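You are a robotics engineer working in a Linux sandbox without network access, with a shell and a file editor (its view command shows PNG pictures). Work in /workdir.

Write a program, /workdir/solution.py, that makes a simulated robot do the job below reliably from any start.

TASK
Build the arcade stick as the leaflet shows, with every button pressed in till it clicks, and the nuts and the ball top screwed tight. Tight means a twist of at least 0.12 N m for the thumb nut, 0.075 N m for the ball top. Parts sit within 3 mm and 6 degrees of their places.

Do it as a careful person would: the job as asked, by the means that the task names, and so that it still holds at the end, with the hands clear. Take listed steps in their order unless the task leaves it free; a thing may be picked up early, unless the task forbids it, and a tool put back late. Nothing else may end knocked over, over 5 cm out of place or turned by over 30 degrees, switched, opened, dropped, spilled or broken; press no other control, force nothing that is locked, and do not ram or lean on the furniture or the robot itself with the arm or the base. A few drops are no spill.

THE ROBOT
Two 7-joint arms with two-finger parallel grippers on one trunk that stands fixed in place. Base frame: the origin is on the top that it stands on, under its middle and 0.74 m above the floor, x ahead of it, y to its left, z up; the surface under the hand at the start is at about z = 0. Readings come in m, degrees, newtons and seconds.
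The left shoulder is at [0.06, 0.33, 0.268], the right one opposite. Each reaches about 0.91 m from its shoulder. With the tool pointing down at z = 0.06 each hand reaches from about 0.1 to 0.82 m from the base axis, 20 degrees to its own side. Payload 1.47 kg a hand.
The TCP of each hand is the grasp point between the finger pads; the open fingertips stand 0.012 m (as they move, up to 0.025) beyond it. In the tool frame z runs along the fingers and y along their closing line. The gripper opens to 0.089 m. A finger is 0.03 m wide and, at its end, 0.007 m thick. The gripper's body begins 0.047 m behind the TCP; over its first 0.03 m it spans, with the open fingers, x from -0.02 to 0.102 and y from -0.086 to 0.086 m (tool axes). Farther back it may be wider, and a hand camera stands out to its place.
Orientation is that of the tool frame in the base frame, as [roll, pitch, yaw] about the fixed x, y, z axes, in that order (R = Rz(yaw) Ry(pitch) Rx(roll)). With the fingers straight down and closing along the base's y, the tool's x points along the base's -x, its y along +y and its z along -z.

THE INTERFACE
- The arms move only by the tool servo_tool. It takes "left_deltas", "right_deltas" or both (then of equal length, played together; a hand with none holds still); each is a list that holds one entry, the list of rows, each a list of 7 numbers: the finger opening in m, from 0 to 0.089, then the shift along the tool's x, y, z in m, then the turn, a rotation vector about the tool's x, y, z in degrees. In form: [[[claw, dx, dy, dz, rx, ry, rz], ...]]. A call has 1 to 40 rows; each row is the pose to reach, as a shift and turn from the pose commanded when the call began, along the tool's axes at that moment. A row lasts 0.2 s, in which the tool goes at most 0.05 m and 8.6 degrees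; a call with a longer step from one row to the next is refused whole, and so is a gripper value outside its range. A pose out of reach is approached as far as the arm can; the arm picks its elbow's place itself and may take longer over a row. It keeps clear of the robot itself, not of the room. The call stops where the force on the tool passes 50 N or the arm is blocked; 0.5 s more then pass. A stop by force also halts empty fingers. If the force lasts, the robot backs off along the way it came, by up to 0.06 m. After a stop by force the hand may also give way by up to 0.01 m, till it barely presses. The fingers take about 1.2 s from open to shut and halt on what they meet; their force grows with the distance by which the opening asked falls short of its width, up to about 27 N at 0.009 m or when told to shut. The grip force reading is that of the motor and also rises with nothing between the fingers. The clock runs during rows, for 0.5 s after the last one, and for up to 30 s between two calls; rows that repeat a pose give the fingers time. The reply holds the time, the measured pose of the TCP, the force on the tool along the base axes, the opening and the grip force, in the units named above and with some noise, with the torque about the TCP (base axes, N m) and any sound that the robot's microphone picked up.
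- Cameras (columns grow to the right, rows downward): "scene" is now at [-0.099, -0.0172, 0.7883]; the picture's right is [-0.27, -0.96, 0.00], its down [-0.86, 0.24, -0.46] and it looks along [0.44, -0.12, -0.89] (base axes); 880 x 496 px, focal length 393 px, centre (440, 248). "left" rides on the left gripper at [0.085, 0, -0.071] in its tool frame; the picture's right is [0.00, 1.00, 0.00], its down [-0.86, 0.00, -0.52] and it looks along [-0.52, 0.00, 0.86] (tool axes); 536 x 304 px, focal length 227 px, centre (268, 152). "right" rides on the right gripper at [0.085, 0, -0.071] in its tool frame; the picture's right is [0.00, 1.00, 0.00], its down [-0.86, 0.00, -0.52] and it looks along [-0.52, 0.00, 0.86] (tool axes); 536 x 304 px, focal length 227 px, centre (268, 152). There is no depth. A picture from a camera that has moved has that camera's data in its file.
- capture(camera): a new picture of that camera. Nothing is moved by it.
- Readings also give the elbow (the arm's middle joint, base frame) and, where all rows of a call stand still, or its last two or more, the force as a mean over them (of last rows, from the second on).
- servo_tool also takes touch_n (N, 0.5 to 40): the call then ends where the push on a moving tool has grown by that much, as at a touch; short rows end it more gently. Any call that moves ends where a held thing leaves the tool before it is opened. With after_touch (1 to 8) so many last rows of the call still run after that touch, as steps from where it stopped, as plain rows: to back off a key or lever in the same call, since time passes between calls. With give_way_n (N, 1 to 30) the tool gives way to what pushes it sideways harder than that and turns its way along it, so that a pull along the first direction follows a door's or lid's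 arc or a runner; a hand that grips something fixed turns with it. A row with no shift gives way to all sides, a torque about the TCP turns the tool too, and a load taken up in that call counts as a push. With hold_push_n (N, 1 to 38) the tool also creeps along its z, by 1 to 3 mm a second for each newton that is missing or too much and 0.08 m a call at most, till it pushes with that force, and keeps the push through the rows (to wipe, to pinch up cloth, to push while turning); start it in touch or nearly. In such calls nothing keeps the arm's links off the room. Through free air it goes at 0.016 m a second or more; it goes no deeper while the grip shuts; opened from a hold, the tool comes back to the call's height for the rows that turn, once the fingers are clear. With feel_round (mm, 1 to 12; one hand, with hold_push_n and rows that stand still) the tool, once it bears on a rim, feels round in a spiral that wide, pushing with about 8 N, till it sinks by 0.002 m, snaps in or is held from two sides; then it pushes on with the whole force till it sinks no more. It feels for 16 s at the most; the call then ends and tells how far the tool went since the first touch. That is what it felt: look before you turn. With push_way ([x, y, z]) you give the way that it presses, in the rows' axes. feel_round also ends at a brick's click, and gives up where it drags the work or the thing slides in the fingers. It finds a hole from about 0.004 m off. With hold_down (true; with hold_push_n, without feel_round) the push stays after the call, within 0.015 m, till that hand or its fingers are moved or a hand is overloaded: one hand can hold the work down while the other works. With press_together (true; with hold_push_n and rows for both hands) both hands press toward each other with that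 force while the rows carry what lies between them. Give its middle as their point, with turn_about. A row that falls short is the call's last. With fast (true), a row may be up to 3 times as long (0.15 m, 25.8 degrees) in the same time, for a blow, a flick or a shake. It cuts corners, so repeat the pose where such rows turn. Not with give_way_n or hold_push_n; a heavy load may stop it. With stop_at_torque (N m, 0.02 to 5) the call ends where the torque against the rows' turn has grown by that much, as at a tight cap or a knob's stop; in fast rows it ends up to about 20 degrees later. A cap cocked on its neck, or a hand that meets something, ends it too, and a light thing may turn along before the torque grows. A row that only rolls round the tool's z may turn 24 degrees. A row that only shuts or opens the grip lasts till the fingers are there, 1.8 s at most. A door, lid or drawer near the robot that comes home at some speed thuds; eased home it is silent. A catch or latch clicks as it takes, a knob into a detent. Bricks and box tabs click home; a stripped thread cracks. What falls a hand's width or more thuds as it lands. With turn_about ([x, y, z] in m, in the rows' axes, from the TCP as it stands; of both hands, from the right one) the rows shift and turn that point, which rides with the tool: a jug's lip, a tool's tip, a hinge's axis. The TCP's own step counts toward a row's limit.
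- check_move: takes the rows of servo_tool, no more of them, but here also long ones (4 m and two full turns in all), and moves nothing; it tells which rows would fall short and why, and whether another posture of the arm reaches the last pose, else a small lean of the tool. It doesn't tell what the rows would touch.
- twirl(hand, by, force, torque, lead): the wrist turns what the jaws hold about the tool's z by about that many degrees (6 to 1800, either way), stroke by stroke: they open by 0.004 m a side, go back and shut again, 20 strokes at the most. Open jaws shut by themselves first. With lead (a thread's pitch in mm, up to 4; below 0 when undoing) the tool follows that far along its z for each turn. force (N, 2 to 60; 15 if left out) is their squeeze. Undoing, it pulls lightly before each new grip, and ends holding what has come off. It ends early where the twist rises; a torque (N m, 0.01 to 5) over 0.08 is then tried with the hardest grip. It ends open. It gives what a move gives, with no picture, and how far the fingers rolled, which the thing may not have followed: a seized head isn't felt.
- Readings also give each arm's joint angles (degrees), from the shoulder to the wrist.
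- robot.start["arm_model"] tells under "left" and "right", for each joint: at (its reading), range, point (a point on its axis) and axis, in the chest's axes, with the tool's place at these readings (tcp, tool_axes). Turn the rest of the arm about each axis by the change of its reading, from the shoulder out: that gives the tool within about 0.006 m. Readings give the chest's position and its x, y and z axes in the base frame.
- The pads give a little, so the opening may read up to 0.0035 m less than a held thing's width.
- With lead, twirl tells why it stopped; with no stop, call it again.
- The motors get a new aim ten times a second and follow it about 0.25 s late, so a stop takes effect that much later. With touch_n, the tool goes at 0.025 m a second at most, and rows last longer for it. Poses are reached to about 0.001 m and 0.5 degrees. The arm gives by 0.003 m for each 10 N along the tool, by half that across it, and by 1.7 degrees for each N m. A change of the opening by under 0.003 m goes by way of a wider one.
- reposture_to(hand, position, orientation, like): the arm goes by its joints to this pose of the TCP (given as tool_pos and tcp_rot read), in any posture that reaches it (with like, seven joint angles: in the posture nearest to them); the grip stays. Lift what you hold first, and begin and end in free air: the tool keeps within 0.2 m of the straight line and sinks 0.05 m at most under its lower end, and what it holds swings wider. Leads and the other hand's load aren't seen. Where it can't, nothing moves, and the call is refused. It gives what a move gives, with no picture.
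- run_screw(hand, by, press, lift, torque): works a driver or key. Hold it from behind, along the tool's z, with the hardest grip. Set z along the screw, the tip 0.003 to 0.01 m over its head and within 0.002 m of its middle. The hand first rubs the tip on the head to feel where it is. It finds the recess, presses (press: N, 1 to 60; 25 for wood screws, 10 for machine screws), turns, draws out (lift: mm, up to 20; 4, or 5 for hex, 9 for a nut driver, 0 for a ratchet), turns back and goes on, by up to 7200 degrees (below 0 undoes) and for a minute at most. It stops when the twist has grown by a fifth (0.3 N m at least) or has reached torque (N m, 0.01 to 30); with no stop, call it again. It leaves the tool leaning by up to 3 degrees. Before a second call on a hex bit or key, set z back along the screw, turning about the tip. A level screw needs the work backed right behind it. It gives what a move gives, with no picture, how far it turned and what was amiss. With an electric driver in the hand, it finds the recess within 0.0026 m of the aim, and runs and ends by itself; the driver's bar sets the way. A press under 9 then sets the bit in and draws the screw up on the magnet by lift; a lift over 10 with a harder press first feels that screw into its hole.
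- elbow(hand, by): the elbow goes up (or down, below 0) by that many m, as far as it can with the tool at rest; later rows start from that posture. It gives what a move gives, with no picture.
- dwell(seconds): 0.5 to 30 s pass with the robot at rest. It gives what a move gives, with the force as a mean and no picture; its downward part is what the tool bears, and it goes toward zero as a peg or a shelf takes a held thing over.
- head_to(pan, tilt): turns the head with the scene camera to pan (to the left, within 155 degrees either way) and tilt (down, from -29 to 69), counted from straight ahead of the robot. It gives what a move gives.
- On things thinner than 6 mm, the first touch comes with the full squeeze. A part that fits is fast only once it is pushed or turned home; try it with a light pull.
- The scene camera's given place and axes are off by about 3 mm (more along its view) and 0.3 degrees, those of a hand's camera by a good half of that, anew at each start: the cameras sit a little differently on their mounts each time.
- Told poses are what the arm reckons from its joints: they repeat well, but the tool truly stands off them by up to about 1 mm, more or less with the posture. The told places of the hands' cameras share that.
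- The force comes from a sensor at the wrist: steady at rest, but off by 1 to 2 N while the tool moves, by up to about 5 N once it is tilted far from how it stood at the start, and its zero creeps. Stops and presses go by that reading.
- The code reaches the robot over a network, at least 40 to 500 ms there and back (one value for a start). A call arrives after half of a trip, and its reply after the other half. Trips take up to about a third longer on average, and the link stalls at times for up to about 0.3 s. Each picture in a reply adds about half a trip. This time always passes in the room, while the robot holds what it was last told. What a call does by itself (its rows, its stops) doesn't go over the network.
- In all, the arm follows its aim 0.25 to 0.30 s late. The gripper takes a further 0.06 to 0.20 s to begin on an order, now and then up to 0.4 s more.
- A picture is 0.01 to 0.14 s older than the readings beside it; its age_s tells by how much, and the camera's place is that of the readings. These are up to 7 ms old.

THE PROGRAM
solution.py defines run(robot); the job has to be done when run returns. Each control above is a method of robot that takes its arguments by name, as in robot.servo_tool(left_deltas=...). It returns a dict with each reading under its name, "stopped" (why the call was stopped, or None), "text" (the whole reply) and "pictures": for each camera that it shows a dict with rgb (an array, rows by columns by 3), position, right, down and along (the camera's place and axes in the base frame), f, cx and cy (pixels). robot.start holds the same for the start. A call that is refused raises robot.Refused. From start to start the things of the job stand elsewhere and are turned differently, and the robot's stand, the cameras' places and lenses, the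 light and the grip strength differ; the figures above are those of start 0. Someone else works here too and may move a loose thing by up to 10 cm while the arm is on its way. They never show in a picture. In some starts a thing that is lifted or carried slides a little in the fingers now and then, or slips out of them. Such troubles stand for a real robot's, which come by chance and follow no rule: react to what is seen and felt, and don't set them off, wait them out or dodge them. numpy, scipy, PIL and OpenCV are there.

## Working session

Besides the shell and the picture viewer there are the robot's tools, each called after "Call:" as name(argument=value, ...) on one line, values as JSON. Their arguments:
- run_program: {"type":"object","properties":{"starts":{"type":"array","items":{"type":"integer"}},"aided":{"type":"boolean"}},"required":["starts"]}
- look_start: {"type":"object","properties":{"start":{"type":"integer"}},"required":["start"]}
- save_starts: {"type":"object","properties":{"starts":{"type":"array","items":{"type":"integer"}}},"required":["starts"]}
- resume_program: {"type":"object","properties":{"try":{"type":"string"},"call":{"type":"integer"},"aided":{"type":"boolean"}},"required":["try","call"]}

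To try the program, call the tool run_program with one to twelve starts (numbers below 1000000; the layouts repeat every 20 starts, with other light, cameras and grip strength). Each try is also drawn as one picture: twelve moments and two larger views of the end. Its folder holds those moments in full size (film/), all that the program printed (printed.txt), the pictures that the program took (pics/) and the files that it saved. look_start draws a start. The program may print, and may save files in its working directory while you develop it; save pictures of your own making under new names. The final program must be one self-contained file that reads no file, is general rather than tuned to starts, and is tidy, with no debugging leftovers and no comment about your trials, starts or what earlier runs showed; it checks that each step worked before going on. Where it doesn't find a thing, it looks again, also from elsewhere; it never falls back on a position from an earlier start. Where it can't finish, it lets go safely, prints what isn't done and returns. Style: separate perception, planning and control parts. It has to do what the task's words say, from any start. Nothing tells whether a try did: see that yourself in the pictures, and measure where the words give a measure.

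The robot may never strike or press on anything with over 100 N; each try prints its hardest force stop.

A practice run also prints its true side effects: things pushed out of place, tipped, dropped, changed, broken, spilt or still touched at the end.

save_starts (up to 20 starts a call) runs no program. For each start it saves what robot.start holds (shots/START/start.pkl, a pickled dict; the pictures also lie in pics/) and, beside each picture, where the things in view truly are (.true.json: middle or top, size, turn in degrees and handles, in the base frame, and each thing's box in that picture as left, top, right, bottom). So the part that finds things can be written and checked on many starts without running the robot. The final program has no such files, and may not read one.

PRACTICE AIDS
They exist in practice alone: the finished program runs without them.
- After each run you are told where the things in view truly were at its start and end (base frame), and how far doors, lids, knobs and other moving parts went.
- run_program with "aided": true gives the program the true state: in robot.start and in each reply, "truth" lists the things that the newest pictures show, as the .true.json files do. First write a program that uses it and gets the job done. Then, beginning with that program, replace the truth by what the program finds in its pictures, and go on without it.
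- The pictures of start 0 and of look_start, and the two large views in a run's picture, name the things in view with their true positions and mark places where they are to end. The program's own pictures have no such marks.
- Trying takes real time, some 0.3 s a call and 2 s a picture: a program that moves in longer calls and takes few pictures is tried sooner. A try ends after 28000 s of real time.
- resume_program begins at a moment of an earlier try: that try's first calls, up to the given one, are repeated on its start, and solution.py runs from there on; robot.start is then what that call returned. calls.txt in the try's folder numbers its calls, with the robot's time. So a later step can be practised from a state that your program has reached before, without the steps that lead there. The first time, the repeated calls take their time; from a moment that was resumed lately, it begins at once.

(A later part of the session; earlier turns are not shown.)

```bash
cd /workdir; cat src/job.py src/scene.py
```

```text
from skills import *
# ============================================================================
# Control: the job
# ============================================================================

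STEPS = ([(LEVER, LEVER_AT), (BOARD, BOARD_AT), (PANEL, (0, 0))] + [(NUT, stud) for stud in STUDS]
         + [(kind, hole) for kind, holes in ((TEAL, TEAL_HOLES), (ORANGE, ORANGE_HOLES), (WHITE, WHITE_HOLES)) for hole in holes]
         + [(SLEEVE, LEVER_AT), (WASHER, LEVER_AT), (BALL, LEVER_AT)])


class Job:
    """Surveys the table and mounts the parts in the leaflet's order."""

    IDLE_POSTURE = np.array([-25.0, -30, 0, 125, 0, 85, 0])
    ATTEMPTS = 4

    def __init__(self, robot):
        self.link = Link(robot)
        self.arm, self.idle_arm = Arm(self.link, 'right'), Arm(self.link, 'left')
        spheres = self.arm.spheres()
        nearest_wall = min((spheres[:, 1] - spheres[:, 3]).min() - 0.005, self.arm.kin.shoulder[1] - 0.15)
        self.scene = Scene(Room(nearest_wall, [(-1.0, 1.0, 0.48)]))
        self.worker = None
        self.tried = None

    def run(self):
        try:
            self.park_idle_arm()
            self.persist(self.survey)
            for kind, spot in STEPS:
                log('STEP', kind.name, spot, self.link.calls, self.link.reply['time'])  # DEV
                self.persist(self.mount, kind, seat_at(kind, spot))
            print('The arcade stick is built.')
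        except (Trouble, self.link.robot.Refused) as trouble:
            left = ', '.join(kind.name for kind, _ in STEPS[len(self.scene.mounted):])
            print(f'Stopped because {trouble}. Not done: {left}.')
        self.withdraw()

    def persist(self, step, *arguments):
        """Runs a step; where it goes wrong, lifts the hand clear and runs it again."""
        for attempt in range(self.ATTEMPTS):
            try:
                if attempt:
                    self.worker.rise_to(0.17)
                return step(*arguments)
            except (Trouble, self.link.robot.Refused) as trouble:
                log('TROUBLE', trouble, self.link.calls)  # DEV
                print('trouble:', trouble, self.link.calls)  # DEV
                if 'slipped' in str(trouble): self.debug_drop()  # DEV
                if attempt == self.ATTEMPTS - 1:
                    raise

    def debug_drop(self):  # DEV
        where = self.arm.pose.p * (1, 1, 0)  # DEV
        log('DROP at', self.arm.pose.p / MM)  # DEV
        self.worker.rise_to(0.17)  # DEV
        self.scene.update(self.worker.picture_from(where, 0.3))  # DEV
        log([(t['name'], t['centre'], t['tilt']) for t in self.link.reply.get('truth') or []])  # DEV

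    # ---- finding things ----

    def park_idle_arm(self):
        planner = Planner(self.idle_arm.kin, self.scene, np.vstack([HEAD_POLE, self.arm.spheres()]))
        for q in planner.route(self.idle_arm.q, self.IDLE_POSTURE, FULL_OPEN, self.scene.solids()) or [self.IDLE_POSTURE]:
            self.idle_arm.reposture(q)
        self.worker = Worker(self.link, self.scene, self.arm, self.idle_arm)

    def survey(self):
        """Finds the wall, the leaflets and the case, sets the camera by the panel, and maps the parts."""
        self.arm.grip(Worker.SHUT)
        pictures = self.find_room()
        pictures += list(self.sweep())
        self.scene.room.leaflets = find_leaflets(pictures, 0.45) or self.scene.room.leaflets
        case, panel = find_case(pictures), find_panel(pictures)
        if case is None or panel is None:
            raise Trouble('the case and the panel were not both found')
        self.scene.case, self.scene.loose = case.pose, []
        self.scene.add_panel(panel)
        self.worker.calibrate(self.scene.loose[0])
        for picture in pictures:
            picture.correct(self.worker.correction)
        self.scene.case = refine(pictures, CASE.shape, case.pose, SLIDE_AND_TURN).pose
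        for picture in pictures:
            self.scene.update(picture, PANEL)
        log('room', self.scene.room.wall_y, np.array(self.scene.room.leaflets).tolist(), 'case', self.scene.case.p / MM, self.scene.case.yaw)  # DEV
        for kind in LOOSE_KINDS: log('  ', kind.name, kind.count, [(*(p.pose.p[:2] / MM).round().astype(int).tolist(), round(p.merit, 2)) for p in self.scene.loose if p.kind is kind])  # DEV

    def find_room(self):
        pictures, beyond = [], self.arm.kin.shoulder[1] - 0.09
        for y, distance in ((-0.3, 0.45), (-0.5, 0.5)):
            pictures.append(self.worker.picture_from((0.33, y, 0), distance))
            wall = find_wall(pictures, beyond)
            if wall is not None:
                break
        self.scene.room = Room(-0.85 if wall is None else wall, find_leaflets(pictures, 0.45) or self.scene.room.leaflets)
        return pictures

    def sweep(self, shift=0.0):
        """Yields pictures that cover the table from the wall to the far side of the kit."""
        rows = self.scene.room.wall_y + np.array([0.61, 0.375, 0.14]) + shift
        for x, y in [(0.4 - shift, y) for y in rows] + [(0.14 + shift, y) for y in rows[::-1]]:
            plan = self.worker.plan(views(np.array([x, y, 0]), 0.29), self.arm.width, 0.0)
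            if plan is not None:
                self.worker.travel(*plan)
                yield self.worker.picture()

    def look_for(self, kind):
        """Looks the table over, if need be a second time from other places, till a part of this kind shows."""
        self.arm.grip(Worker.SHUT)
        for picture in itertools.chain(self.sweep(0.05), self.sweep()):
            self.scene.update(picture)
            if self.scene.candidates(kind):
                return
        raise Trouble(f'no {kind.name} is to be seen')

    # ---- mounting ----

    def fetch(self, kind):
        """Ends with a part of this kind held the way it is put in."""
        for _ in range(8):
            if not self.scene.candidates(kind):
                self.look_for(kind)
            for part in self.scene.candidates(kind):
                reached = self.worker.approach(part)
                if reached is not None:
                    break
            else:
                raise Trouble(f'no {kind.name} can be reached')
            site, leaning = reached
            if part.kind is not kind:
                self.scene.update(self.worker.picture())
            elif self.worker.take(part, site):
                if not leaning:
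                    return
                self.worker.set_down()
        raise Trouble(f'the {kind.name} could not be taken')

    def mount(self, kind, seat):
        """Puts a part into its seat, unless an earlier attempt left it there, makes it fast and checks it."""
        worker, clicks, pose = self.worker, self.link.clicks, None
        if self.tried is seat and worker.load is None:
            site, stroke = worker.hover_over(kind, seat)
            pose = self.find_in_seat(kind, seat) or self.find_in_seat(kind, entry_to(kind, seat))
        if pose is None:
            if worker.load is None:
                self.fetch(kind)
            self.tried = seat
            site, stroke = worker.insert(seat)
            pose = self.arm.pose @ worker.load.in_hand
            if kind not in THREADS:
                worker.release(0.005 if kind is BOARD else 0.007)
        if kind in THREADS:
            worker.screw(kind, pose, stroke)
        elif kind in BUTTONS:
            worker.press(pose.raised(seat.p[2] - pose.p[2]), clicks)
        worker.rise_to(site.work.p[2] + 0.04)
        if self.find_in_seat(kind, seat) is None:
            log('   DOUBT', truth(worker, kind, self.scene.case @ seat))  # DEV
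            if 0:  # DEV
                raise Trouble(f'the {kind.name} is not in its seat')
        self.scene.mounted.append((kind, seat))
        worker.rise_to(site.hover.p[2])

    def find_in_seat(self, kind, seat):
        picture = self.worker.picture()
        if kind is not PANEL:
            self.scene.track_case(picture.without(self.scene.showing(kind, seat)))
        return self.scene.locate(picture, kind, seat)

    def withdraw(self):
        """Leaves the hand empty and high above the work."""
        try:
            if self.worker.load is not None:
                self.worker.set_down()
            self.worker.rise_to(0.2)
        except (Trouble, self.link.robot.Refused) as trouble:
            print(f'The hand could not withdraw: {trouble}.')


def run(robot):
    Job(robot).run()
from finders import *
# ============================================================================
# Perception: what is known of the scene
# ============================================================================

PANEL_LEVEL = CASE.height + PANEL.height
KIT_BORDER = 0.35


@dataclass(eq=False)
class Part:
    """A loose part; `merit` tells how sure the find is, and `grain` is the size of a pixel in the picture that showed it."""
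    kind: Kind
    pose: Pose
    merit: float
    grain: float

    def solid(self):
        return solid_of(self.kind, self.pose)


def solid_of(kind, pose):
    return Solid(pose.p, pose.p[2] + kind.height, kind.radius, kind.half, pose.yaw)


def solids_of(kind, pose):
    if kind in BUTTONS:
        return [Solid(pose.p, pose.p[2] + 0.024, kind.radius), Solid(pose.p, pose.p[2] + kind.height, kind.radius - 0.004)]
    return [solid_of(kind, pose)] + [Solid(pose.p, pose.p[2] + 0.083, 0.005)] * (kind is LEVER)


class Scene:
    """The room, the case with what is mounted in it (kind and pose in the case's frame), and the loose parts."""

    def __init__(self, room):
        self.room = room
        self.case = None
        self.mounted = []
        self.loose = []
        self.stands = []

    def missing(self, kind):
        return kind.count - sum(other is kind for other, _ in self.mounted)

    @property
    def closed(self):
        return not self.missing(PANEL)

    def solids(self, without=None):
        """Everything on the table that the hand has to keep clear of."""
        if self.case is None:
            return [Solid(np.zeros(2), 0.09, half=(1, 1))]
        solids = [Solid(np.array([0, self.case.p[1] + KIT_BORDER + 0.52]), 0.065, half=(1, 0.5)), *self.stands]
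        if not self.closed:
            for u, v, half in ((106, 0, (4, 75)), (-106, 0, (4, 75)), (0, 71, (110, 4)), (0, -71, (110, 4))):
                solids.append(Solid(self.case((u * MM, v * MM, 0)), CASE.height, 0, np.array(half) * MM, self.case.yaw))
        solids += [Solid(self.case(np.r_[stud * MM, 0]), 0.063, 0.003) for stud in STUDS]
        placed = [(kind, self.case @ seat) for kind, seat in self.mounted]
        for kind, pose in placed + [(part.kind, part.pose) for part in self.loose if part is not without]:
            solids += solids_of(kind, pose)
        return solids

    def free(self, points):
        """Whether a loose part may stand at these places."""
        ground = points * (1, 1, 0)
        free = (self.room.distance(ground) > 0.003) & (norm(ground - (0.015, 0, 0)) > 0.075)
        for solid in [solid_of(CASE, self.case)] + [part.solid() for part in self.loose if part.kind is PANEL]:
            free &= solid.plan_distance(points) > 0.003
        return free

    def in_plain_view(self, picture, part):
        corners = part.pose(np.vstack(part.kind.shape.pieces)[::5])
        ray = np.linspace(part.pose.raised(0.7 * part.kind.height).p, picture.eye, 40)
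        blockers = self.solids(without=part) + [solid_of(CASE, self.case)]
        return picture.sees(corners).mean() > 0.85 and all(solid.distance(ray).min() > 0.002 for solid in blockers)

    def update(self, picture, held=None):
        """Brings the loose parts up to date with what the picture shows."""
        if held is not PANEL:
            self._update_panel(picture)
        found = []
        for kind, fit in find_parts(picture, [kind for kind in LOOSE_KINDS if self.missing(kind)], self.free):
            foreign = fit.pose.p[1] > self.case.p[1] + KIT_BORDER
            found.append(Part(kind, fit.pose, merit(kind, fit) * fit.seen ** 0.3 - 0.3 * foreign, picture.pixel_size(fit.pose.p)))
        for part in [part for part in self.loose if part.kind is not PANEL]:
            rivals = [new for new in found if overlap(new.kind, new.pose, part.kind, part.pose)]
            grain = picture.pixel_size(part.pose.p)
            if rivals:
                moved = rivals[0].kind is part.kind and norm(rivals[0].pose.p - part.pose.p) > 0.008
                keep = self._worth(part) > max(map(self._worth, rivals)) and not (moved and grain < 1.5 * part.grain)
                found = [new for new in found if not (keep and new in rivals)]
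            else:
                doubted = grain < 0.75 * part.grain or colour_share(picture, part.kind.shape, part.pose, part.kind.colours) < 0.04
                keep = not (doubted and self.in_plain_view(picture, part))
            if not keep:
                self.loose.remove(part)
        self.loose += found

    @staticmethod
    def _worth(part):
        return part.merit - 0.3 * np.log2(part.grain)

    def _update_panel(self, picture):
        for part in self.candidates(PANEL):
            fit = refine([picture], PANEL.shape, part.pose, SLIDE_AND_TURN, (4, 2.5, 1.5))
            if fit.seen > 0.45 and fit.quality < 0.3:
                self.loose.remove(part)
            elif fit.seen > 0.45:
                part.pose = fit.pose
        if not self.closed and not self.candidates(PANEL):
            self.add_panel(find_panel([picture]))

    def add_panel(self, fit):
        if fit is not None:
            self.loose = [part for part in self.loose if part.kind is not PANEL] + [Part(PANEL, fit.pose, fit.quality, 0.001)]

    def take(self, part):
        """Notes that a part has been lifted; its stand stays."""
        self.loose = [other for other in self.loose if other is not part]
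        if part.kind in STAND_HEIGHT and part.pose.p[2] > 0.005:
            self.stands.append(solid_of(part.kind, part.pose))

    def candidates(self, kind):
        """The loose parts that may be of this kind, the likeliest first."""
        own = sorted((part for part in self.loose if part.kind is kind), key=lambda part: -part.merit)
        alike = [part for part in self.loose if {part.kind, kind} == {ORANGE, BALL} and part.grain > 0.001]
        return own + sorted(alike, key=lambda part: part.merit)

    def track_case(self, picture):
        """Fits the case, or the panel on it, to the picture; returns whether that worked."""
        hidden = [piece for kind, seat in self.mounted if kind is not PANEL for piece in self.showing(kind, seat)]
        picture = picture.without(hidden)
        shape = PANEL.shape.placed(Pose(CASE.height * UP)) if self.closed else CASE.shape
        fit = refine([picture], shape, self.case, SLIDE_AND_TURN, (3.5, 2.5, 1.5, 1.5), count=400, trust=6)
        log('   case', fit.pose.p[:2] / MM, round(fit.pose.yaw, 2), round(fit.quality, 2), round(fit.seen, 2))  # DEV
        if fit.quality < 0.35 or fit.seen < 0.12:
            return False
        self.case = fit.pose
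        return True

    def refind_case(self, picture):
        """Looks for the case anywhere in the picture; returns whether it is there."""
        fit = find_panel([picture], CASE.height) if self.closed else find_case([picture])
        if fit is not None:
            self.case = upright(fit.pose.p * (1, 1, 0), fit.pose.yaw)
        return fit is not None

    def locate(self, picture, kind, seat):
        """Where the picture shows a part of this kind, if that is about at `seat`; else None."""
        if kind is PANEL:
            fit = refine([picture], PANEL.shape, self.case @ seat, SLIDE_AND_TURN, (4, 2.5, 1.5), count=400)
            log('   sits panel', (fit.pose.p - (self.case @ seat).p) / MM, round(fit.quality, 2), round(fit.seen, 2))  # DEV
            return fit.pose if fit.quality > 0.5 and norm(fit.pose.p - (self.case @ seat).p) < 0.0025 else None
        shape = Shape(self.showing(kind, seat), kind.shape.contrast)
        picture = picture.without([piece for other in self.mounted if other[0] is SLEEVE and kind is WASHER for piece in self.showing(*other)])
        fit = refine([picture], shape, Pose(), SLIDE, (4, 2.5, 1.5))
        coloured = colour_share(picture, shape, fit.pose, kind.colours)
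        log('   sits', kind.name, fit.pose.p[:2] / MM, round(fit.quality, 2), round(fit.seen, 2), 'colour', round(coloured, 2))  # DEV
        if fit.quality > 0.3 and norm(fit.pose.p) < 0.0028 and (kind not in (TEAL, ORANGE) or coloured > 0.3):
            return fit.pose @ self.case @ seat
        return None

    def showing(self, kind, seat):
        """The pieces of a mounted part that are not under the panel."""
        floor = PANEL_LEVEL if self.closed else 0.0
        pieces = [piece for piece in kind.shape.placed(self.case @ seat).pieces if piece[:, 2].max() > floor]
        return [np.maximum(piece, (-np.inf, -np.inf, floor)) for piece in pieces]
```

```bash
cd /workdir; cat src/vision.py src/finders.py
```

```text
from parts import *
# ============================================================================
# Perception: pictures and shape matching
# ============================================================================

def finger_pieces(width):
    """Convex pieces (tool frame) that cover the fingers and their links."""
    half, tip = width / 2 / MM, fingertip(width) / MM
    pieces = [block((-16.5, 16.5), (half, half + 7.5), (tip + 0.5, tip - 12)),
              block((-16.5, 16.5), (half, half + 13), (tip - 10, tip - 40)),
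              block((-15, 15), (half, half + 19), (tip - 33, tip - 46)),
              np.vstack([block((-12, 12), (half, half + 22), (tip - 43,)), block((-14, 14), (8, 52 + 0.6 * half), (-62,))])]
    return pieces + [piece * (1, -1, 1) for piece in pieces]


class Picture:
    """A picture with its camera's geometry, a mask of what the robot hides, and colour and edge maps."""

    HUES = {'orange': (10, 29, 0.55), 'brass': (35, 56, 0.42), 'teal': (170, 198, 0.42), 'blue': (210, 232, 0.45),
            'pale teal': (165, 205, 0.1), 'navy': (205, 245, 0.22), 'red': (-15, 9, 0.4)}
    EDGE_NOISE = 0.022

    def __init__(self, shot, correction, robot_spheres, fingers=()):
        self.told = Pose(shot['position'], np.column_stack([shot['right'], shot['down'], shot['along']]))
        self.lens = (float(shot['f']), shot['cx'] - 0.5, shot['cy'] - 0.5)
        self.correct(correction)
        rgb = np.asarray(shot['rgb'], np.float32)
        self.size = np.array(rgb.shape[1::-1])
        self.clear = self._clear_of(robot_spheres, fingers)

        grey = self.clear & (np.ptp(rgb, axis=2) < 0.25 * rgb.max(2)) & (rgb.max(2) > 35) & (rgb.max(2) < 240)
        neutral = np.median(rgb[grey], 0) if grey.sum() > 500 else np.full(3, 110, np.float32)
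        self.rgb = cv2.GaussianBlur(rgb * (110 / neutral), (0, 0), 0.7)
        gx, gy = (cv2.Sobel(np.log(self.rgb + 14), cv2.CV_32F, *order) / 8 for order in ((1, 0), (0, 1)))
        self.gradient = np.stack([gx, gy], 2) * self.clear[..., None, None]
        xx, xy, yy = (gx * gx).mean(2), (gx * gy).mean(2), (gy * gy).mean(2)
        self.edges = np.dstack([xx - yy, 2 * xy]) / (xx + yy + self.EDGE_NOISE ** 2)[..., None]
        self.edges[~self.clear] = 0
        self.colours = self._colour_masks()

    def correct(self, correction):
        """Sets the camera's geometry: the told one, shifted (mm), turned (degrees) and zoomed (percent)."""
        self.correction = np.array(correction, float)
        camera = self.told @ Pose(self.correction[:3] * MM, rot_vec(self.correction[3:6]))
        f, cx, cy = self.lens
        self.eye, self.f = camera.p, f * (1 + self.correction[6] / 100)
        self.matrix = np.array([[self.f, 0, cx], [0, self.f, cy], [0, 0, 1]]) @ camera.R.T

    def without(self, pieces):
        """The same picture with the convex `pieces` masked out as well."""
        hidden = np.zeros(self.clear.shape, np.uint8)
        for piece in pieces:
            if ((piece - self.eye) @ self.matrix[2]).min() > 0.01:
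                cv2.fillConvexPoly(hidden, cv2.convexHull(self.project(piece).round().astype(np.int32)), 1)
        masked = copy.copy(self)
        masked.clear = self.clear & (cv2.dilate(hidden, np.ones((5, 5), np.uint8)) == 0)
        return masked

    def _clear_of(self, spheres, fingers):
        rays = unit(self.rays(np.dstack(np.meshgrid(*(np.arange(2, n, 4) for n in self.size)))))
        centres = spheres[:, :3] - self.eye
        ahead = rays.astype(np.float32) @ centres.T.astype(np.float32)
        hit = (ahead > np.sqrt(np.maximum(norm(centres) ** 2 - spheres[:, 3] ** 2, 0))).any(-1)
        hidden = cv2.resize(hit.astype(np.uint8), tuple(self.size), interpolation=cv2.INTER_NEAREST)
        for piece in fingers:
            cv2.fillConvexPoly(hidden, cv2.convexHull(self.project(piece).round().astype(np.int32)), 1)
        hidden[[0, -1]] = hidden[:, [0, -1]] = 1
        return cv2.dilate(hidden, np.ones((3, 3), np.uint8)) == 0

    def _colour_masks(self):
        hue, saturation, value = cv2.split(cv2.cvtColor(self.rgb, cv2.COLOR_RGB2HSV))
        masks = {name: ((hue - low) % 360 < high - low) & (saturation > least) & (value > 22)
                 for name, (low, high, least) in self.HUES.items()}
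        plain = np.where(self.clear & (saturation < 0.25), value, 110)[::4, ::4]
        around = cv2.medianBlur(np.clip(plain, 0, 255).astype(np.uint8), 25).astype(np.float32)
        relative = value / np.maximum(cv2.resize(around, tuple(self.size)), 40)
        masks['white'] = (relative > 1.27) & (saturation < 0.2)
        masks['dark'] = (relative < 0.6) & (saturation < 0.3)
        return {name: mask & self.clear for name, mask in masks.items()}

    def project(self, points):
        h = (points - self.eye) @ self.matrix.T
        return h[..., :2] / np.maximum(h[..., 2:], 0.01)

    def rays(self, pixels):
        pixels = np.asarray(pixels, float)
        return np.concatenate([pixels, np.ones_like(pixels[..., :1])], -1) @ np.linalg.inv(self.matrix).T

    def on_level(self, pixels, z):
        """Where the rays through `pixels` meet the level z."""
        rays = self.rays(pixels)
        return self.eye + rays * (z - self.eye[2]) / np.minimum(rays[..., 2:], -1e-3)

    def pixel_size(self, point):
        return float(max((point - self.eye) @ self.matrix[2], 0.01) / self.f)

    def at(self, image, pixels):
        """Values of `image` at the nearest pixels; beyond the border, those of the border."""
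        u, v = np.moveaxis(np.clip(pixels + 0.5, 0, self.size - 1).astype(int), -1, 0)
        return image[v, u]

    def sees(self, points):
        return self.at(self.clear, self.project(points))


@dataclass
class Outline:
    """Points on a shape's visible edges (part frame), with their normals in the picture and their pieces' contrast."""
    points: np.ndarray
    normals: np.ndarray
    contrast: np.ndarray

    def agreement(self, picture, pixels):
        """How well the picture's edges at `pixels` run along the outline, from -1 to 1."""
        nx, ny = self.normals.T
        aligned = np.sum(picture.at(picture.edges, pixels) * np.c_[nx * nx - ny * ny, 2 * nx * ny], -1)
        if not self.contrast.any():
            return aligned
        gx, gy = np.einsum('...nak,nk->a...n', picture.at(picture.gradient, pixels), self.contrast)
        outward, along = gx * nx + gy * ny, gx * ny - gy * nx
        signed = (outward * np.abs(outward) - along ** 2) / (gx * gx + gy * gy + picture.EDGE_NOISE ** 2)
        return np.where(self.contrast.any(1), signed, aligned)


class Hull:
    """A convex piece's silhouette in a picture."""

    def __init__(self, picture, piece, pose):
        pixels = picture.project(pose(piece))
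        order = cv2.convexHull(pixels.astype(np.float32), returnPoints=False)[:, 0]
        self.corners, self.pixels = piece[order], pixels[order]
        run = np.roll(self.pixels, -1, 0) - self.pixels
        self.outward = unit(run[:, ::-1] * (1, -1))
        self.lengths = np.r_[0, np.cumsum(norm(run))]

    def samples(self, spacing):
        along = np.arange(min(spacing, self.lengths[-1]) / 2, self.lengths[-1], spacing)
        side = np.searchsorted(self.lengths, along, 'right') - 1
        share = ((along - self.lengths[side]) / np.diff(self.lengths)[side])[:, None]
        return self.corners[side] * (1 - share) + np.roll(self.corners, -1, 0)[side] * share, self.outward[side]

    def distance(self, pixels):
        return (pixels @ self.outward.T - np.sum(self.pixels * self.outward, 1)).max(1)


def outline(picture, shape, pose, count=130):
    """The edges of `shape` at `pose`; each piece hides those behind it."""
    pieces = shape.pieces[::1 if pose.inverse()(picture.eye)[2] > 0 else -1]
    hulls = [Hull(picture, piece, pose) for piece in (*pieces, *shape.sunk)]
    spacing = max(sum(hull.lengths[-1] for hull in hulls) / count, 1.2)
    points, normals, contrast = [], [], []
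    for k, hull in enumerate(hulls):
        samples, outward = hull.samples(spacing)
        pixels = picture.project(pose(samples))
        free = np.ones(len(samples), bool)
        for cover in hulls[k + 1:len(pieces)]:
            free &= cover.distance(pixels) > 0.7
        if shape.sunk and k >= len(pieces) - 1:
            free &= hulls[-1 if k < len(pieces) else len(pieces) - 1].distance(pixels) < 0
        points.append(samples[free])
        normals.append(outward[free])
        contrast.append(np.tile(shape.contrast[k] if k < len(shape.contrast) else ANY, (free.sum(), 1)))
    return Outline(np.vstack(points), np.vstack(normals), np.vstack(contrast))


def support(picture, edges, pose, shifts):
    """For each shift of the pose, the outline's summed agreement with the picture and the count of its visible points."""
    pixels = picture.project(pose(edges.points) + shifts[:, None])
    return edges.agreement(picture, pixels).sum(1), picture.at(picture.clear, pixels).sum(1)


def search(pictures, shape, pose, span, step, turns=(0,), count=90):
    """The pose within `span` of `pose`, and turned by one of `turns`, that the pictures support best."""
    ticks = np.arange(-int(span / step), int(span / step) + 1) * step
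    shifts = np.array([(x, y, 0) for x in ticks for y in ticks if np.hypot(x, y) <= span + step / 2])
    best = (-np.inf, pose)
    for turn in turns:
        turned = Pose(pose.p, rot_z(turn) @ pose.R)
        outlines = [outline(picture, shape, turned, count) for picture in pictures]
        agreement, seen = np.sum([support(p, edges, turned, shifts) for p, edges in zip(pictures, outlines)], 0)
        score = agreement / np.maximum(seen, 0.6 * max(len(edges.points) for edges in outlines))
        if score.max() > best[0]:
            best = (score.max(), turned.shifted(shifts[score.argmax()]))
    return best[1]


def nearest_edges(picture, edges, pixels, reach):
    """For each outline pixel, the signed distance to the strongest edge across it, and whether there is one."""
    steps = np.arange(-reach - 0.75, reach + 0.76, 0.25)
    grid = (pixels[:, None] + steps[:, None] * edges.normals[:, None]).astype(np.float32)
    profile = cv2.remap(picture.rgb, grid[..., 0], grid[..., 1], cv2.INTER_CUBIC, borderMode=cv2.BORDER_REPLICATE)
    rise = (profile[:, 4:] - profile[:, :-4]) / (profile.mean(1, keepdims=True) + 30)
    slope = np.where(edges.contrast.any(1)[:, None], np.einsum('nsk,nk->ns', rise, edges.contrast), norm(rise))
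    peak = np.clip(slope.argmax(1), 1, slope.shape[1] - 2)
    before, top, after = (slope[np.arange(len(peak)), peak + k] for k in (-1, 0, 1))
    offset = steps[2:-2][peak] + 0.25 * np.clip((before - after) / (2 * (before - 2 * top + after) - 1e-9), -1, 1)
    aligned = edges.agreement(picture, pixels + offset[:, None] * edges.normals) > 0.3
    return offset, aligned & (top >= np.maximum(before, after))


@dataclass
class Fit:
    """A fitted pose; `quality` is the share of the visible outline that lies on edges, `seen` the share that is visible."""
    pose: Pose
    quality: float
    seen: float


SLIDE = (0, 1)
SLIDE_AND_TURN = (0, 1, 5)
CAMERA = (6, 7, 8, 9, 10, 11, 12)
CAMERA_STIFFNESS = (0.7, 0.7, 0.3, 70, 70, 70, 8)


def refine(pictures, shape, pose, freedoms, reaches=(2.5, 1.5, 1.5), count=200, trust=0.05):
    """Moves `pose` along its `freedoms` till the outline lies on the pictures' edges.

    The freedoms count x, y, z, the turns about them, and then the entries of the pictures' common correction.
    `trust` holds the pose at its first value where the edges say little.
    """
    stiffness = np.r_[np.full(6, trust), CAMERA_STIFFNESS][list(freedoms)]
    departure = np.r_[np.zeros(6), pictures[0].correction][list(freedoms)]

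    def moved(values):
        change = np.zeros(13)
        change[list(freedoms)] = values
        if max(freedoms) in CAMERA:
            for picture in pictures:
                picture.correct(correction + change[6:])
        return Pose(pose.p + change[:3] * MM, rot_vec(change[3:6]) @ pose.R)

    def across(trial):
        return np.concatenate([np.sum(p.project(trial(e.points)) * e.normals, 1) for p, e in zip(pictures, outlines)])

    for reach in (*reaches, None):
        correction = pictures[0].correction
        outlines = [outline(picture, shape, pose, count) for picture in pictures]
        measured = [(*nearest_edges(p, e, p.project(pose(e.points)), reach or 1.5), p.sees(pose(e.points)))
                    for p, e in zip(pictures, outlines) if len(e.points)]
        if not measured:
            return Fit(pose, 0.0, 0.0)
        offset, found, visible = map(np.concatenate, zip(*measured))
        found &= visible
        if reach is None or found.sum() < 8:
            break
        now = across(pose)
        slopes = np.column_stack([(across(moved(0.1 * axis)) - now) / 0.1 for axis in np.eye(len(freedoms))])[found]
        values = np.zeros(len(freedoms))
        for scale in (reach, reach / 2, reach / 4, reach / 4):
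            weighted = slopes.T / (1 + ((slopes @ values - offset[found]) / scale) ** 2)
            values = np.linalg.solve(weighted @ slopes + np.diag(stiffness), weighted @ offset[found] - stiffness * departure)
        pose, departure = moved(values), departure + values
    closeness = np.where(found, np.exp(-0.5 * (offset / 0.8) ** 2), 0)
    return Fit(pose, float(closeness.sum() / max(visible.sum(), 8)), float(visible.mean()))


def colour_share(picture, shape, pose, colours):
    """The share of the shape's visible silhouette that shows one of these colours."""
    pixels = picture.project(pose(np.vstack(shape.pieces)))
    low = np.clip(pixels.min(0).astype(int), 0, picture.size - 1)
    high = np.clip(pixels.max(0).astype(int) + 2, low + 1, picture.size)
    inside = np.zeros((high - low)[::-1], np.uint8)
    cv2.fillConvexPoly(inside, cv2.convexHull((np.clip(pixels - low, -5000, 5000)).round().astype(np.int32)), 1)
    window = np.s_[low[1]:high[1], low[0]:high[0]]
    inside = (inside > 0) & picture.clear[window]
    coloured = np.any([picture.colours[name][window] for name in colours], 0)
    return float((coloured & inside).sum() / max(inside.sum(), 1))


from vision import *
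# ============================================================================
# Perception: finding the room and the parts
# ============================================================================

CELL = 0.0025
TABLE_X = np.arange(-0.07, 0.74, CELL)
TABLE_Y = np.arange(-1.05, 0.50, CELL)


def table_grid(z):
    return np.dstack([*np.meshgrid(TABLE_X, TABLE_Y, indexing='ij'), np.full((len(TABLE_X), len(TABLE_Y)), z)])


def from_above(pictures, z, value):
    """The mean of `value(picture, pixels, points)` over the pictures that see each cell of the level z, and their count."""
    points = table_grid(z)
    total, count = np.zeros((2, *points.shape[:2]), np.float32)
    for picture in pictures:
        pixels = picture.project(points)
        seen = picture.at(picture.clear, pixels)
        total[seen] += value(picture, pixels[seen], points[seen])
        count += seen
    return total / np.maximum(count, 1), count


def colour_from_above(pictures, z, colours):
    return from_above(pictures, z, lambda picture, pixels, _: np.any([picture.at(picture.colours[c], pixels) for c in colours], 0))[0]


def lines_from_above(pictures, direction):
    """How much each cell of the table looks like an edge that runs along `direction`."""
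    def agreement(picture, pixels, points):
        tx, ty = unit(picture.project(points + MM * np.array(direction)) - pixels).T
        return np.sum(picture.at(picture.edges, pixels) * np.c_[ty * ty - tx * tx, -2 * tx * ty], 1)
    return from_above(pictures, 0.0, agreement)


def find_wall(pictures, left_of_it):
    """The y of the line where the table meets the wall on the right, or None."""
    agreement, count = lines_from_above(pictures, (1, 0, 0))
    length = (count > 0).sum(0) * CELL
    score = agreement.sum(0) * CELL / np.maximum(length, 0.3) * (TABLE_Y < left_of_it)
    if score.max() < 0.4:
        return None
    nearest = TABLE_Y[score > max(0.4, 0.75 * score.max())].max()
    around = (TABLE_Y > nearest - 0.015) & (TABLE_Y < nearest + CELL) & (score > 0.3)
    return float(np.average(TABLE_Y[around], weights=score[around]))


def find_leaflets(pictures, beyond):
    """The long edges across the back of the table at x > `beyond`, as (y from, y to, x)."""
    agreement, _ = lines_from_above(pictures, (0, 1, 0))
    edge = cv2.blur(cv2.dilate(agreement, np.ones((3, 1))), (9, 1)) > 0.45
    edge = cv2.morphologyEx((edge & (TABLE_X > beyond)[:, None]).astype(np.uint8), cv2.MORPH_CLOSE, np.ones((1, 5)))
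    edge = cv2.morphologyEx(edge, cv2.MORPH_OPEN, np.ones((1, int(0.17 / CELL) | 1)))
    leaflets = []
    for left, top, width, *_ in sorted(cv2.connectedComponentsWithStats(edge)[2][1:].tolist(), key=lambda box: box[1]):
        low, high, foot = TABLE_Y[left] - 0.008, TABLE_Y[left + width - 1] + 0.008, TABLE_X[top] + CELL
        if not any(a < (low + high) / 2 < b for a, b, _ in leaflets):
            leaflets.append((low, high, foot))
    return leaflets


def stencil(size, inside):
    """A filter that averages over the cells within `size` of its middle where `inside(points)` holds."""
    ticks = np.arange(-int(size / CELL), int(size / CELL) + 1) * CELL
    weights = inside(np.dstack(np.meshgrid(ticks, ticks, indexing='ij'))).astype(np.float32)
    return weights / weights.sum()


def peaks(score, least, apart, most):
    """Table positions of the strongest local maxima."""
    score, found, cells = score.copy(), [], int(apart / CELL)
    while len(found) < most and score.max() > least:
        i, j = np.unravel_index(score.argmax(), score.shape)
        found.append(np.array([TABLE_X[i], TABLE_Y[j], 0.0]))
        cv2.circle(score, (int(j), int(i)), cells, 0, -1)
    return found


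def find_case(pictures):
    """The open case, by its navy rim."""
    navy = colour_from_above(pictures, CASE.height, CASE.colours)
    guesses = []
    for yaw in range(-150, -29, 10):
        def band(low, high):
            edge = Solid(np.zeros(2), 0, 0, CASE.half, yaw)
            return stencil(0.17, lambda xy: (edge.plan_distance(xy) > low) & (edge.plan_distance(xy) < high))
        score = cv2.filter2D(navy, -1, band(-0.01, 0) - 0.5 * band(-1, -0.035) - 0.7 * band(0.015, 0.03))
        guesses += [(score.max(), upright(p, yaw)) for p in peaks(score, 0.25, 0.1, 1)]
    if not guesses:
        return None
    pose = search(pictures, CASE.shape, max(guesses, key=lambda guess: guess[0])[1], 0.012, 0.0015, np.arange(-7, 7.1, 1))
    fit = refine(pictures, CASE.shape, pose, SLIDE_AND_TURN)
    return fit if fit.quality > 0.35 else None


def find_panel(pictures, z=STAND_HEIGHT[PANEL]):
    """The panel, at the height z or on the table, by its printed ring and its holes."""
    teal = colour_from_above(pictures, z + PANEL.height, PANEL.colours)
    ring = sum(weight * stencil(0.046, lambda xy: np.abs(norm(xy) - radius) < 0.003)
               for radius, weight in ((0.021, -0.6), (0.031, 1), (0.041, -0.6)))
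    to_ring = Pose(np.r_[LEVER_AT * MM, 0])
    about_ring = PANEL.shape.placed(to_ring.inverse())
    fits = []
    for centre in peaks(cv2.filter2D(teal, -1, ring), 0.12, 0.05, 3):
        near = sorted(pictures, key=lambda picture: norm(picture.eye - centre) - picture.sees(centre))[:2]
        pose = search(near, about_ring, upright(centre + z * UP), 0.004, 0.002, np.arange(0, 360, 3.0))
        pose = search(near, about_ring, pose, 0.003, 0.001, np.arange(-3, 3.1, 1))
        fits.append(refine(pictures, PANEL.shape, pose @ to_ring.inverse(), SLIDE_AND_TURN))
        if fits[-1].quality > 0.5:
            break
    if z < CASE.height:
        fits += [refine(pictures, PANEL.shape, fit.pose.raised(-z), SLIDE_AND_TURN, (8, 5, 2.5, 1.5)) for fit in fits]
    return max((fit for fit in fits if fit.quality > 0.35 and fit.seen > 0.1), key=lambda fit: fit.quality, default=None)


LEAST_COLOUR = {LEVER: 0.05, BOARD: 0.25, NUT: 0.3, WHITE: 0.3, WASHER: 0.4}
USUAL_QUALITY = {LEVER: 0.8, BOARD: 0.8, NUT: 0.85, SLEEVE: 0.8, WASHER: 0.75, BALL: 0.9}


def merit(kind, fit):
    """A fit's quality in relation to what a true part of this kind reaches."""
    return fit.quality / USUAL_QUALITY.get(kind, 0.68)


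def match_part(picture, kind, pose, span):
    """The best fit of an upright part of this kind near `pose`, at any turn."""
    step = 1.3 * picture.pixel_size(pose.p)
    if kind.symmetry:
        pose = search([picture], kind.shape, pose, span, max(1.7 * step, 0.002), np.arange(0, kind.symmetry, 7.5), count=60)
        pose = search([picture], kind.shape, pose, 0.004, step, (-5, -2.5, 0, 2.5, 5))
        return refine([picture], kind.shape, pose, SLIDE_AND_TURN)
    return refine([picture], kind.shape, search([picture], kind.shape, pose, span, step), SLIDE)


def find_parts(picture, kinds, free):
    """The upright parts (kind, fit) that the picture shows where `free(points)` holds, the surest first."""
    found = []
    for kind in kinds:
        foot = STAND_HEIGHT.get(kind, 0.0)
        level = foot + 0.7 * kind.height
        size = kind.radius or kind.half[1]
        disc = stencil(3 * size, lambda xy: norm(xy) < size)
        surround = stencil(3 * size, lambda xy: (norm(xy) > 2 * size) & (norm(xy) < 3 * size))
        colour = colour_from_above([picture], level, kind.colours)
        colour[colour > 0] *= free(table_grid(level)[colour > 0])
        least = LEAST_COLOUR.get(kind, 0.45)
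        score = cv2.filter2D(colour, -1, disc - (0.3 if kind is LEVER else 0.7) * surround)
        for centre in peaks(score, 0.6 * least, 1.6 * size, kind.count + 4):
            fit = match_part(picture, kind, upright(centre + foot * UP), (1.5 if kind is LEVER else 0.6) * size + 0.003)
            if merit(kind, fit) > 0.68 and fit.seen > 0.6 and colour_share(picture, kind.shape, fit.pose, kind.colours) > least:
                found.append((kind, fit))
    distinct = []
    for kind, fit in sorted(found, key=lambda entry: -merit(*entry)):
        if not any(overlap(kind, fit.pose, other, known.pose) for other, known in distinct):
            distinct.append((kind, fit))
    return distinct


def sight_held(picture, kind, expected):
    """Fits a part that is held at about `expected` and may have slid down. Returns the fit and how far the part leans."""
    flat = SLIDE_AND_TURN if kind.symmetry else SLIDE
    starts = [search([picture], kind.shape, expected.raised(-slid * MM), 0.004, 0.0006) for slid in (0, 4, 8)]
    fit = refine([picture], kind.shape, starts[0], flat, count=300)
    slid = max((refine([picture], kind.shape, start, flat + (2,), count=300) for start in starts), key=lambda fit: fit.quality)
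    log('      held0', (fit.pose.p - expected.p) / MM, round(fit.quality, 2), 'slid', (slid.pose.p - expected.p) / MM, round(slid.quality, 2))  # DEV
    if norm(fit.pose.p - expected.p) > 0.002 or fit.quality < 0.8 * slid.quality:
        fit = slid
    return fit, 0.0 if kind is BALL else refine([picture], kind.shape, fit.pose, flat + (2, 3, 4), count=300).pose.tilt


def overlap(kind, pose, other, other_pose):
    """Whether two parts could not both stand where they are said to."""
    return norm(pose.p[:2] - other_pose.p[:2]) < sum(k.radius or k.half[1] for k in (kind, other)) - 0.006
```

```bash
cd /workdir; cat tools/st.py; cat tools/ed.py; cat tools/build.py; for s in 44; do echo == $s; head -30 runs/023_start$s/log.txt | grep -v picture; tail -20 runs/023_start$s/log.txt; done
```

```text
import sys,os; sys.path.insert(0,'/workdir/tools'); sys.path.insert(0,'/workdir/src'); os.chdir('/tmp')
from vis import draw,save,loadpic,glob,time
from job import *
import pickle,functools
np.set_printoptions(precision=2,suppress=True,linewidth=190)
KN={k.name:k for k in LOOSE_KINDS+[PANEL,CASE]}
@functools.lru_cache(None)
def states(run):
    out={}
    with open(glob.glob(f'/workdir/runs/{run}')[0]+'/states.pkl','rb') as f:
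        while True:
            try: n,s=pickle.load(f); out[n]=s
            except EOFError: return out
def get(run,n,corr=None):
    S=states(run); s=S[n]; r=s['reply']
    files=sorted(glob.glob(f'/workdir/runs/{run}/pics/*_right.png'),key=lambda f:int(os.path.basename(f).split('_')[0]))
    files=files[len(files)-len(S):]; f=files[sorted(S).index(n)]
    tool=Pose(r['right_tool_pos'],Rotation.from_euler('xyz',r['right_tcp_rot'],degrees=True).as_matrix())
    p=Picture(loadpic(f),S[max(S)]['correction'] if corr is None else corr,np.vstack([s['rest'],s['spheres']]),[tool(x) for x in finger_pieces(r['right_width'])])
    sc=Scene(Room(*s['room'])); sc.case=s['case'] and Pose(*s['case']); sc.mounted=[(KN[k],Pose(x)) for k,x in s['mounted']]
    sc.loose=[Part(KN[a[0]],Pose(a[1],a[2]),*a[3:]) for a in s['loose']]; sc.stands=[Solid(**d) for d in s['stands']]
    p.scene,p.tool,p.reply,p.file,p.n,p.run=sc,tool,r,f,n,run; p.load=s['load'] and Load(KN[s['load'][0]],Pose(*s['load'][1:]))
    return p
def planner(p):
    st=pickle.load(open('/workdir/shots/0/start.pkl','rb'))
    K=Kinematics(st['arm_model']['right'],np.array(p.reply['chest position'])); return Planner(K,p.scene,states(p.run)[p.n]['rest'])
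def edit(path,pairs):
    path='/workdir/src/'+path; s=open(path).read()
    for a,b in pairs:
        if isinstance(a,tuple):
            assert s.count(a[0])==1,(path,a[0],s.count(a[0])); i=s.index(a[0]); j=s.index(a[1],i) if a[1] else len(s); s=s[:i]+b+s[j:]
        else:
            assert s.count(a)==1,(path,a,s.count(a)); s=s.replace(a,b)
    open(path,'w').write(s)
"""build.py [dev] : concatenates src into solution.py; without 'dev' strips the DEV lines."""
import sys,re
dev='dev' in sys.argv
order='geometry robot_model parts vision finders scene planning grasps control skills job'.split()
head='"""Builds the arcade stick with the right arm, guided by its hand camera and its sense of touch."""\n'
out=[]
for name in order:
    lines=open(f'/workdir/src/{name}.py').read().split('\n')
    lines=[l for l in lines if not re.match(r'from (%s) import \*'%'|'.join(order),l)]
    if not dev: lines=[l for l in lines if not l.rstrip().endswith('# DEV')]
    out.append('\n'.join(lines).strip('\n'))
text=head+'\n\n\n'.join(out)+'\n'
for a in sys.argv[1:]:
    if a.endswith('.py'): text+='\n\n'+open(a).read()
compile(text,'solution.py','exec')
open('/workdir/solution.py','w').write(text); print(len(text.split('\n')),'lines')
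== 44
calibration [-1.04  1.08  1.15 -0.08  0.02  0.03  0.07] [177.62 -56.81  12.  ] -5.546020411410501 0.8633439437334217 0.88
room -0.6976047346929475 [[-0.06300000000002126, 0.25799999999997225, 0.5375000000000005], [-0.5305000000000113, -0.09200000000002029, 0.5400000000000005]] case [ 264.37 -279.74    0.  ] -90.04131037253049
   lever unit 1 [(410, -181, np.float64(0.99))]
   encoder board 1 [(400, 24, np.float64(0.76))]
   thumb nut 4 [(264, -510, np.float64(1.02)), (281, -426, np.float64(0.89)), (337, -436, np.float64(0.88))]
   teal button 3 [(483, -493, np.float64(1.1)), (537, -583, np.float64(0.93)), (130, -583, np.float64(1.02))]
   orange button 3 [(506, -360, np.float64(1.12)), (194, -503, np.float64(1.01)), (343, -646, np.float64(0.91))]
   white button 3 [(380, -583, np.float64(0.98)), (403, -295, np.float64(0.97)), (197, -593, np.float64(0.94))]
   shaft sleeve 1 [(422, -479, np.float64(1.11))]
   dust washer 1 [(502, -125, np.float64(0.98))]
   ball top 1 [(502, -193, np.float64(0.93))]
STEP lever unit [-58  -6] 34 57.9
 approach lever unit [ 410.44 -181.17    0.  ]  0.8
   seen [ 410.87 -180.57    0.  ] 0.6 0.8 1.0 TRUE [411, -181, 42] yaw -137.0 tilt 0 z [0.0, 0.083]
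   grip 0.0518 [0.33 0.17 0.53]
 hover lever unit 2.0 0.0
      held0 [-0.1   1.57  0.  ] 0.59 slid [-0.05 -0.33 -3.54] 0.73
   held [ 1.57 -0.11  0.  ] [ 258.48 -220.07  130.3 ] 89.3 lean 0.6 0.59 0.76 TRUE [258, -222, 169] yaw -90.0 tilt 0 z [0.127, 0.21]
   case [ 263.15 -280.11] -88.99 0.92 0.39
     # 591 servo_tool 1159.6 ['stopped in row 7 touch'] [-0.3 -0.1  0.3]
   left 38.5 [0.4  0.02] TRUE [257, -223, 101] yaw -152.0 tilt 0 z [0.082, 0.12]
   left 38.5 [0.4  0.02] TRUE [257, -223, 101] yaw -152.0 tilt 0 z [0.082, 0.12]
     # 592 servo_tool 1161.1 ['stopped in row 3 touch'] [-0.1  0.  -0.1]
   left 38.5 [0.8  0.32] TRUE [258, -223, 101] yaw -152.0 tilt 0 z [0.082, 0.12]
     # 593 servo_tool 1168.0 ['the right tool went since the first touch: [-0.0026, 0.0003, -0.04]', 'stopped in row 2 (right hand): it sank and bears again, or is held from two sides'] [-0.4 -0.4  0.5]
   left -1.6 [-1.5   0.92] TRUE [255, -222, 61] yaw -152.0 tilt 0 z [0.042, 0.08]
   left -1.6 [-1.5   0.92] TRUE [255, -222, 61] yaw -152.0 tilt 0 z [0.042, 0.08]
  picture 597 1172.0 [ 255.7 -223.   128.4] [  9. -49.  22. 171.  19.  58.  88.]
   case [ 263.   -279.92] -89.01 0.92 0.34
   sits shaft sleeve [-1.44  0.5 ] 0.59 1.0 colour 0.62
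STEP dust washer [-58  -6] 598 1173.7
 approach dust washer [ 502.09 -125.46   10.  ]  1.5
  picture 602 1179.2 [ 502.6 -125.3  127. ] [ 14.  11.  11. 122.  -2.  48.  87.]
   not there
TROUBLE no dust washer can be reached 602
TROUBLE no dust washer can be reached 603
TROUBLE no dust washer can be reached 603
TROUBLE no dust washer can be reached 603
```

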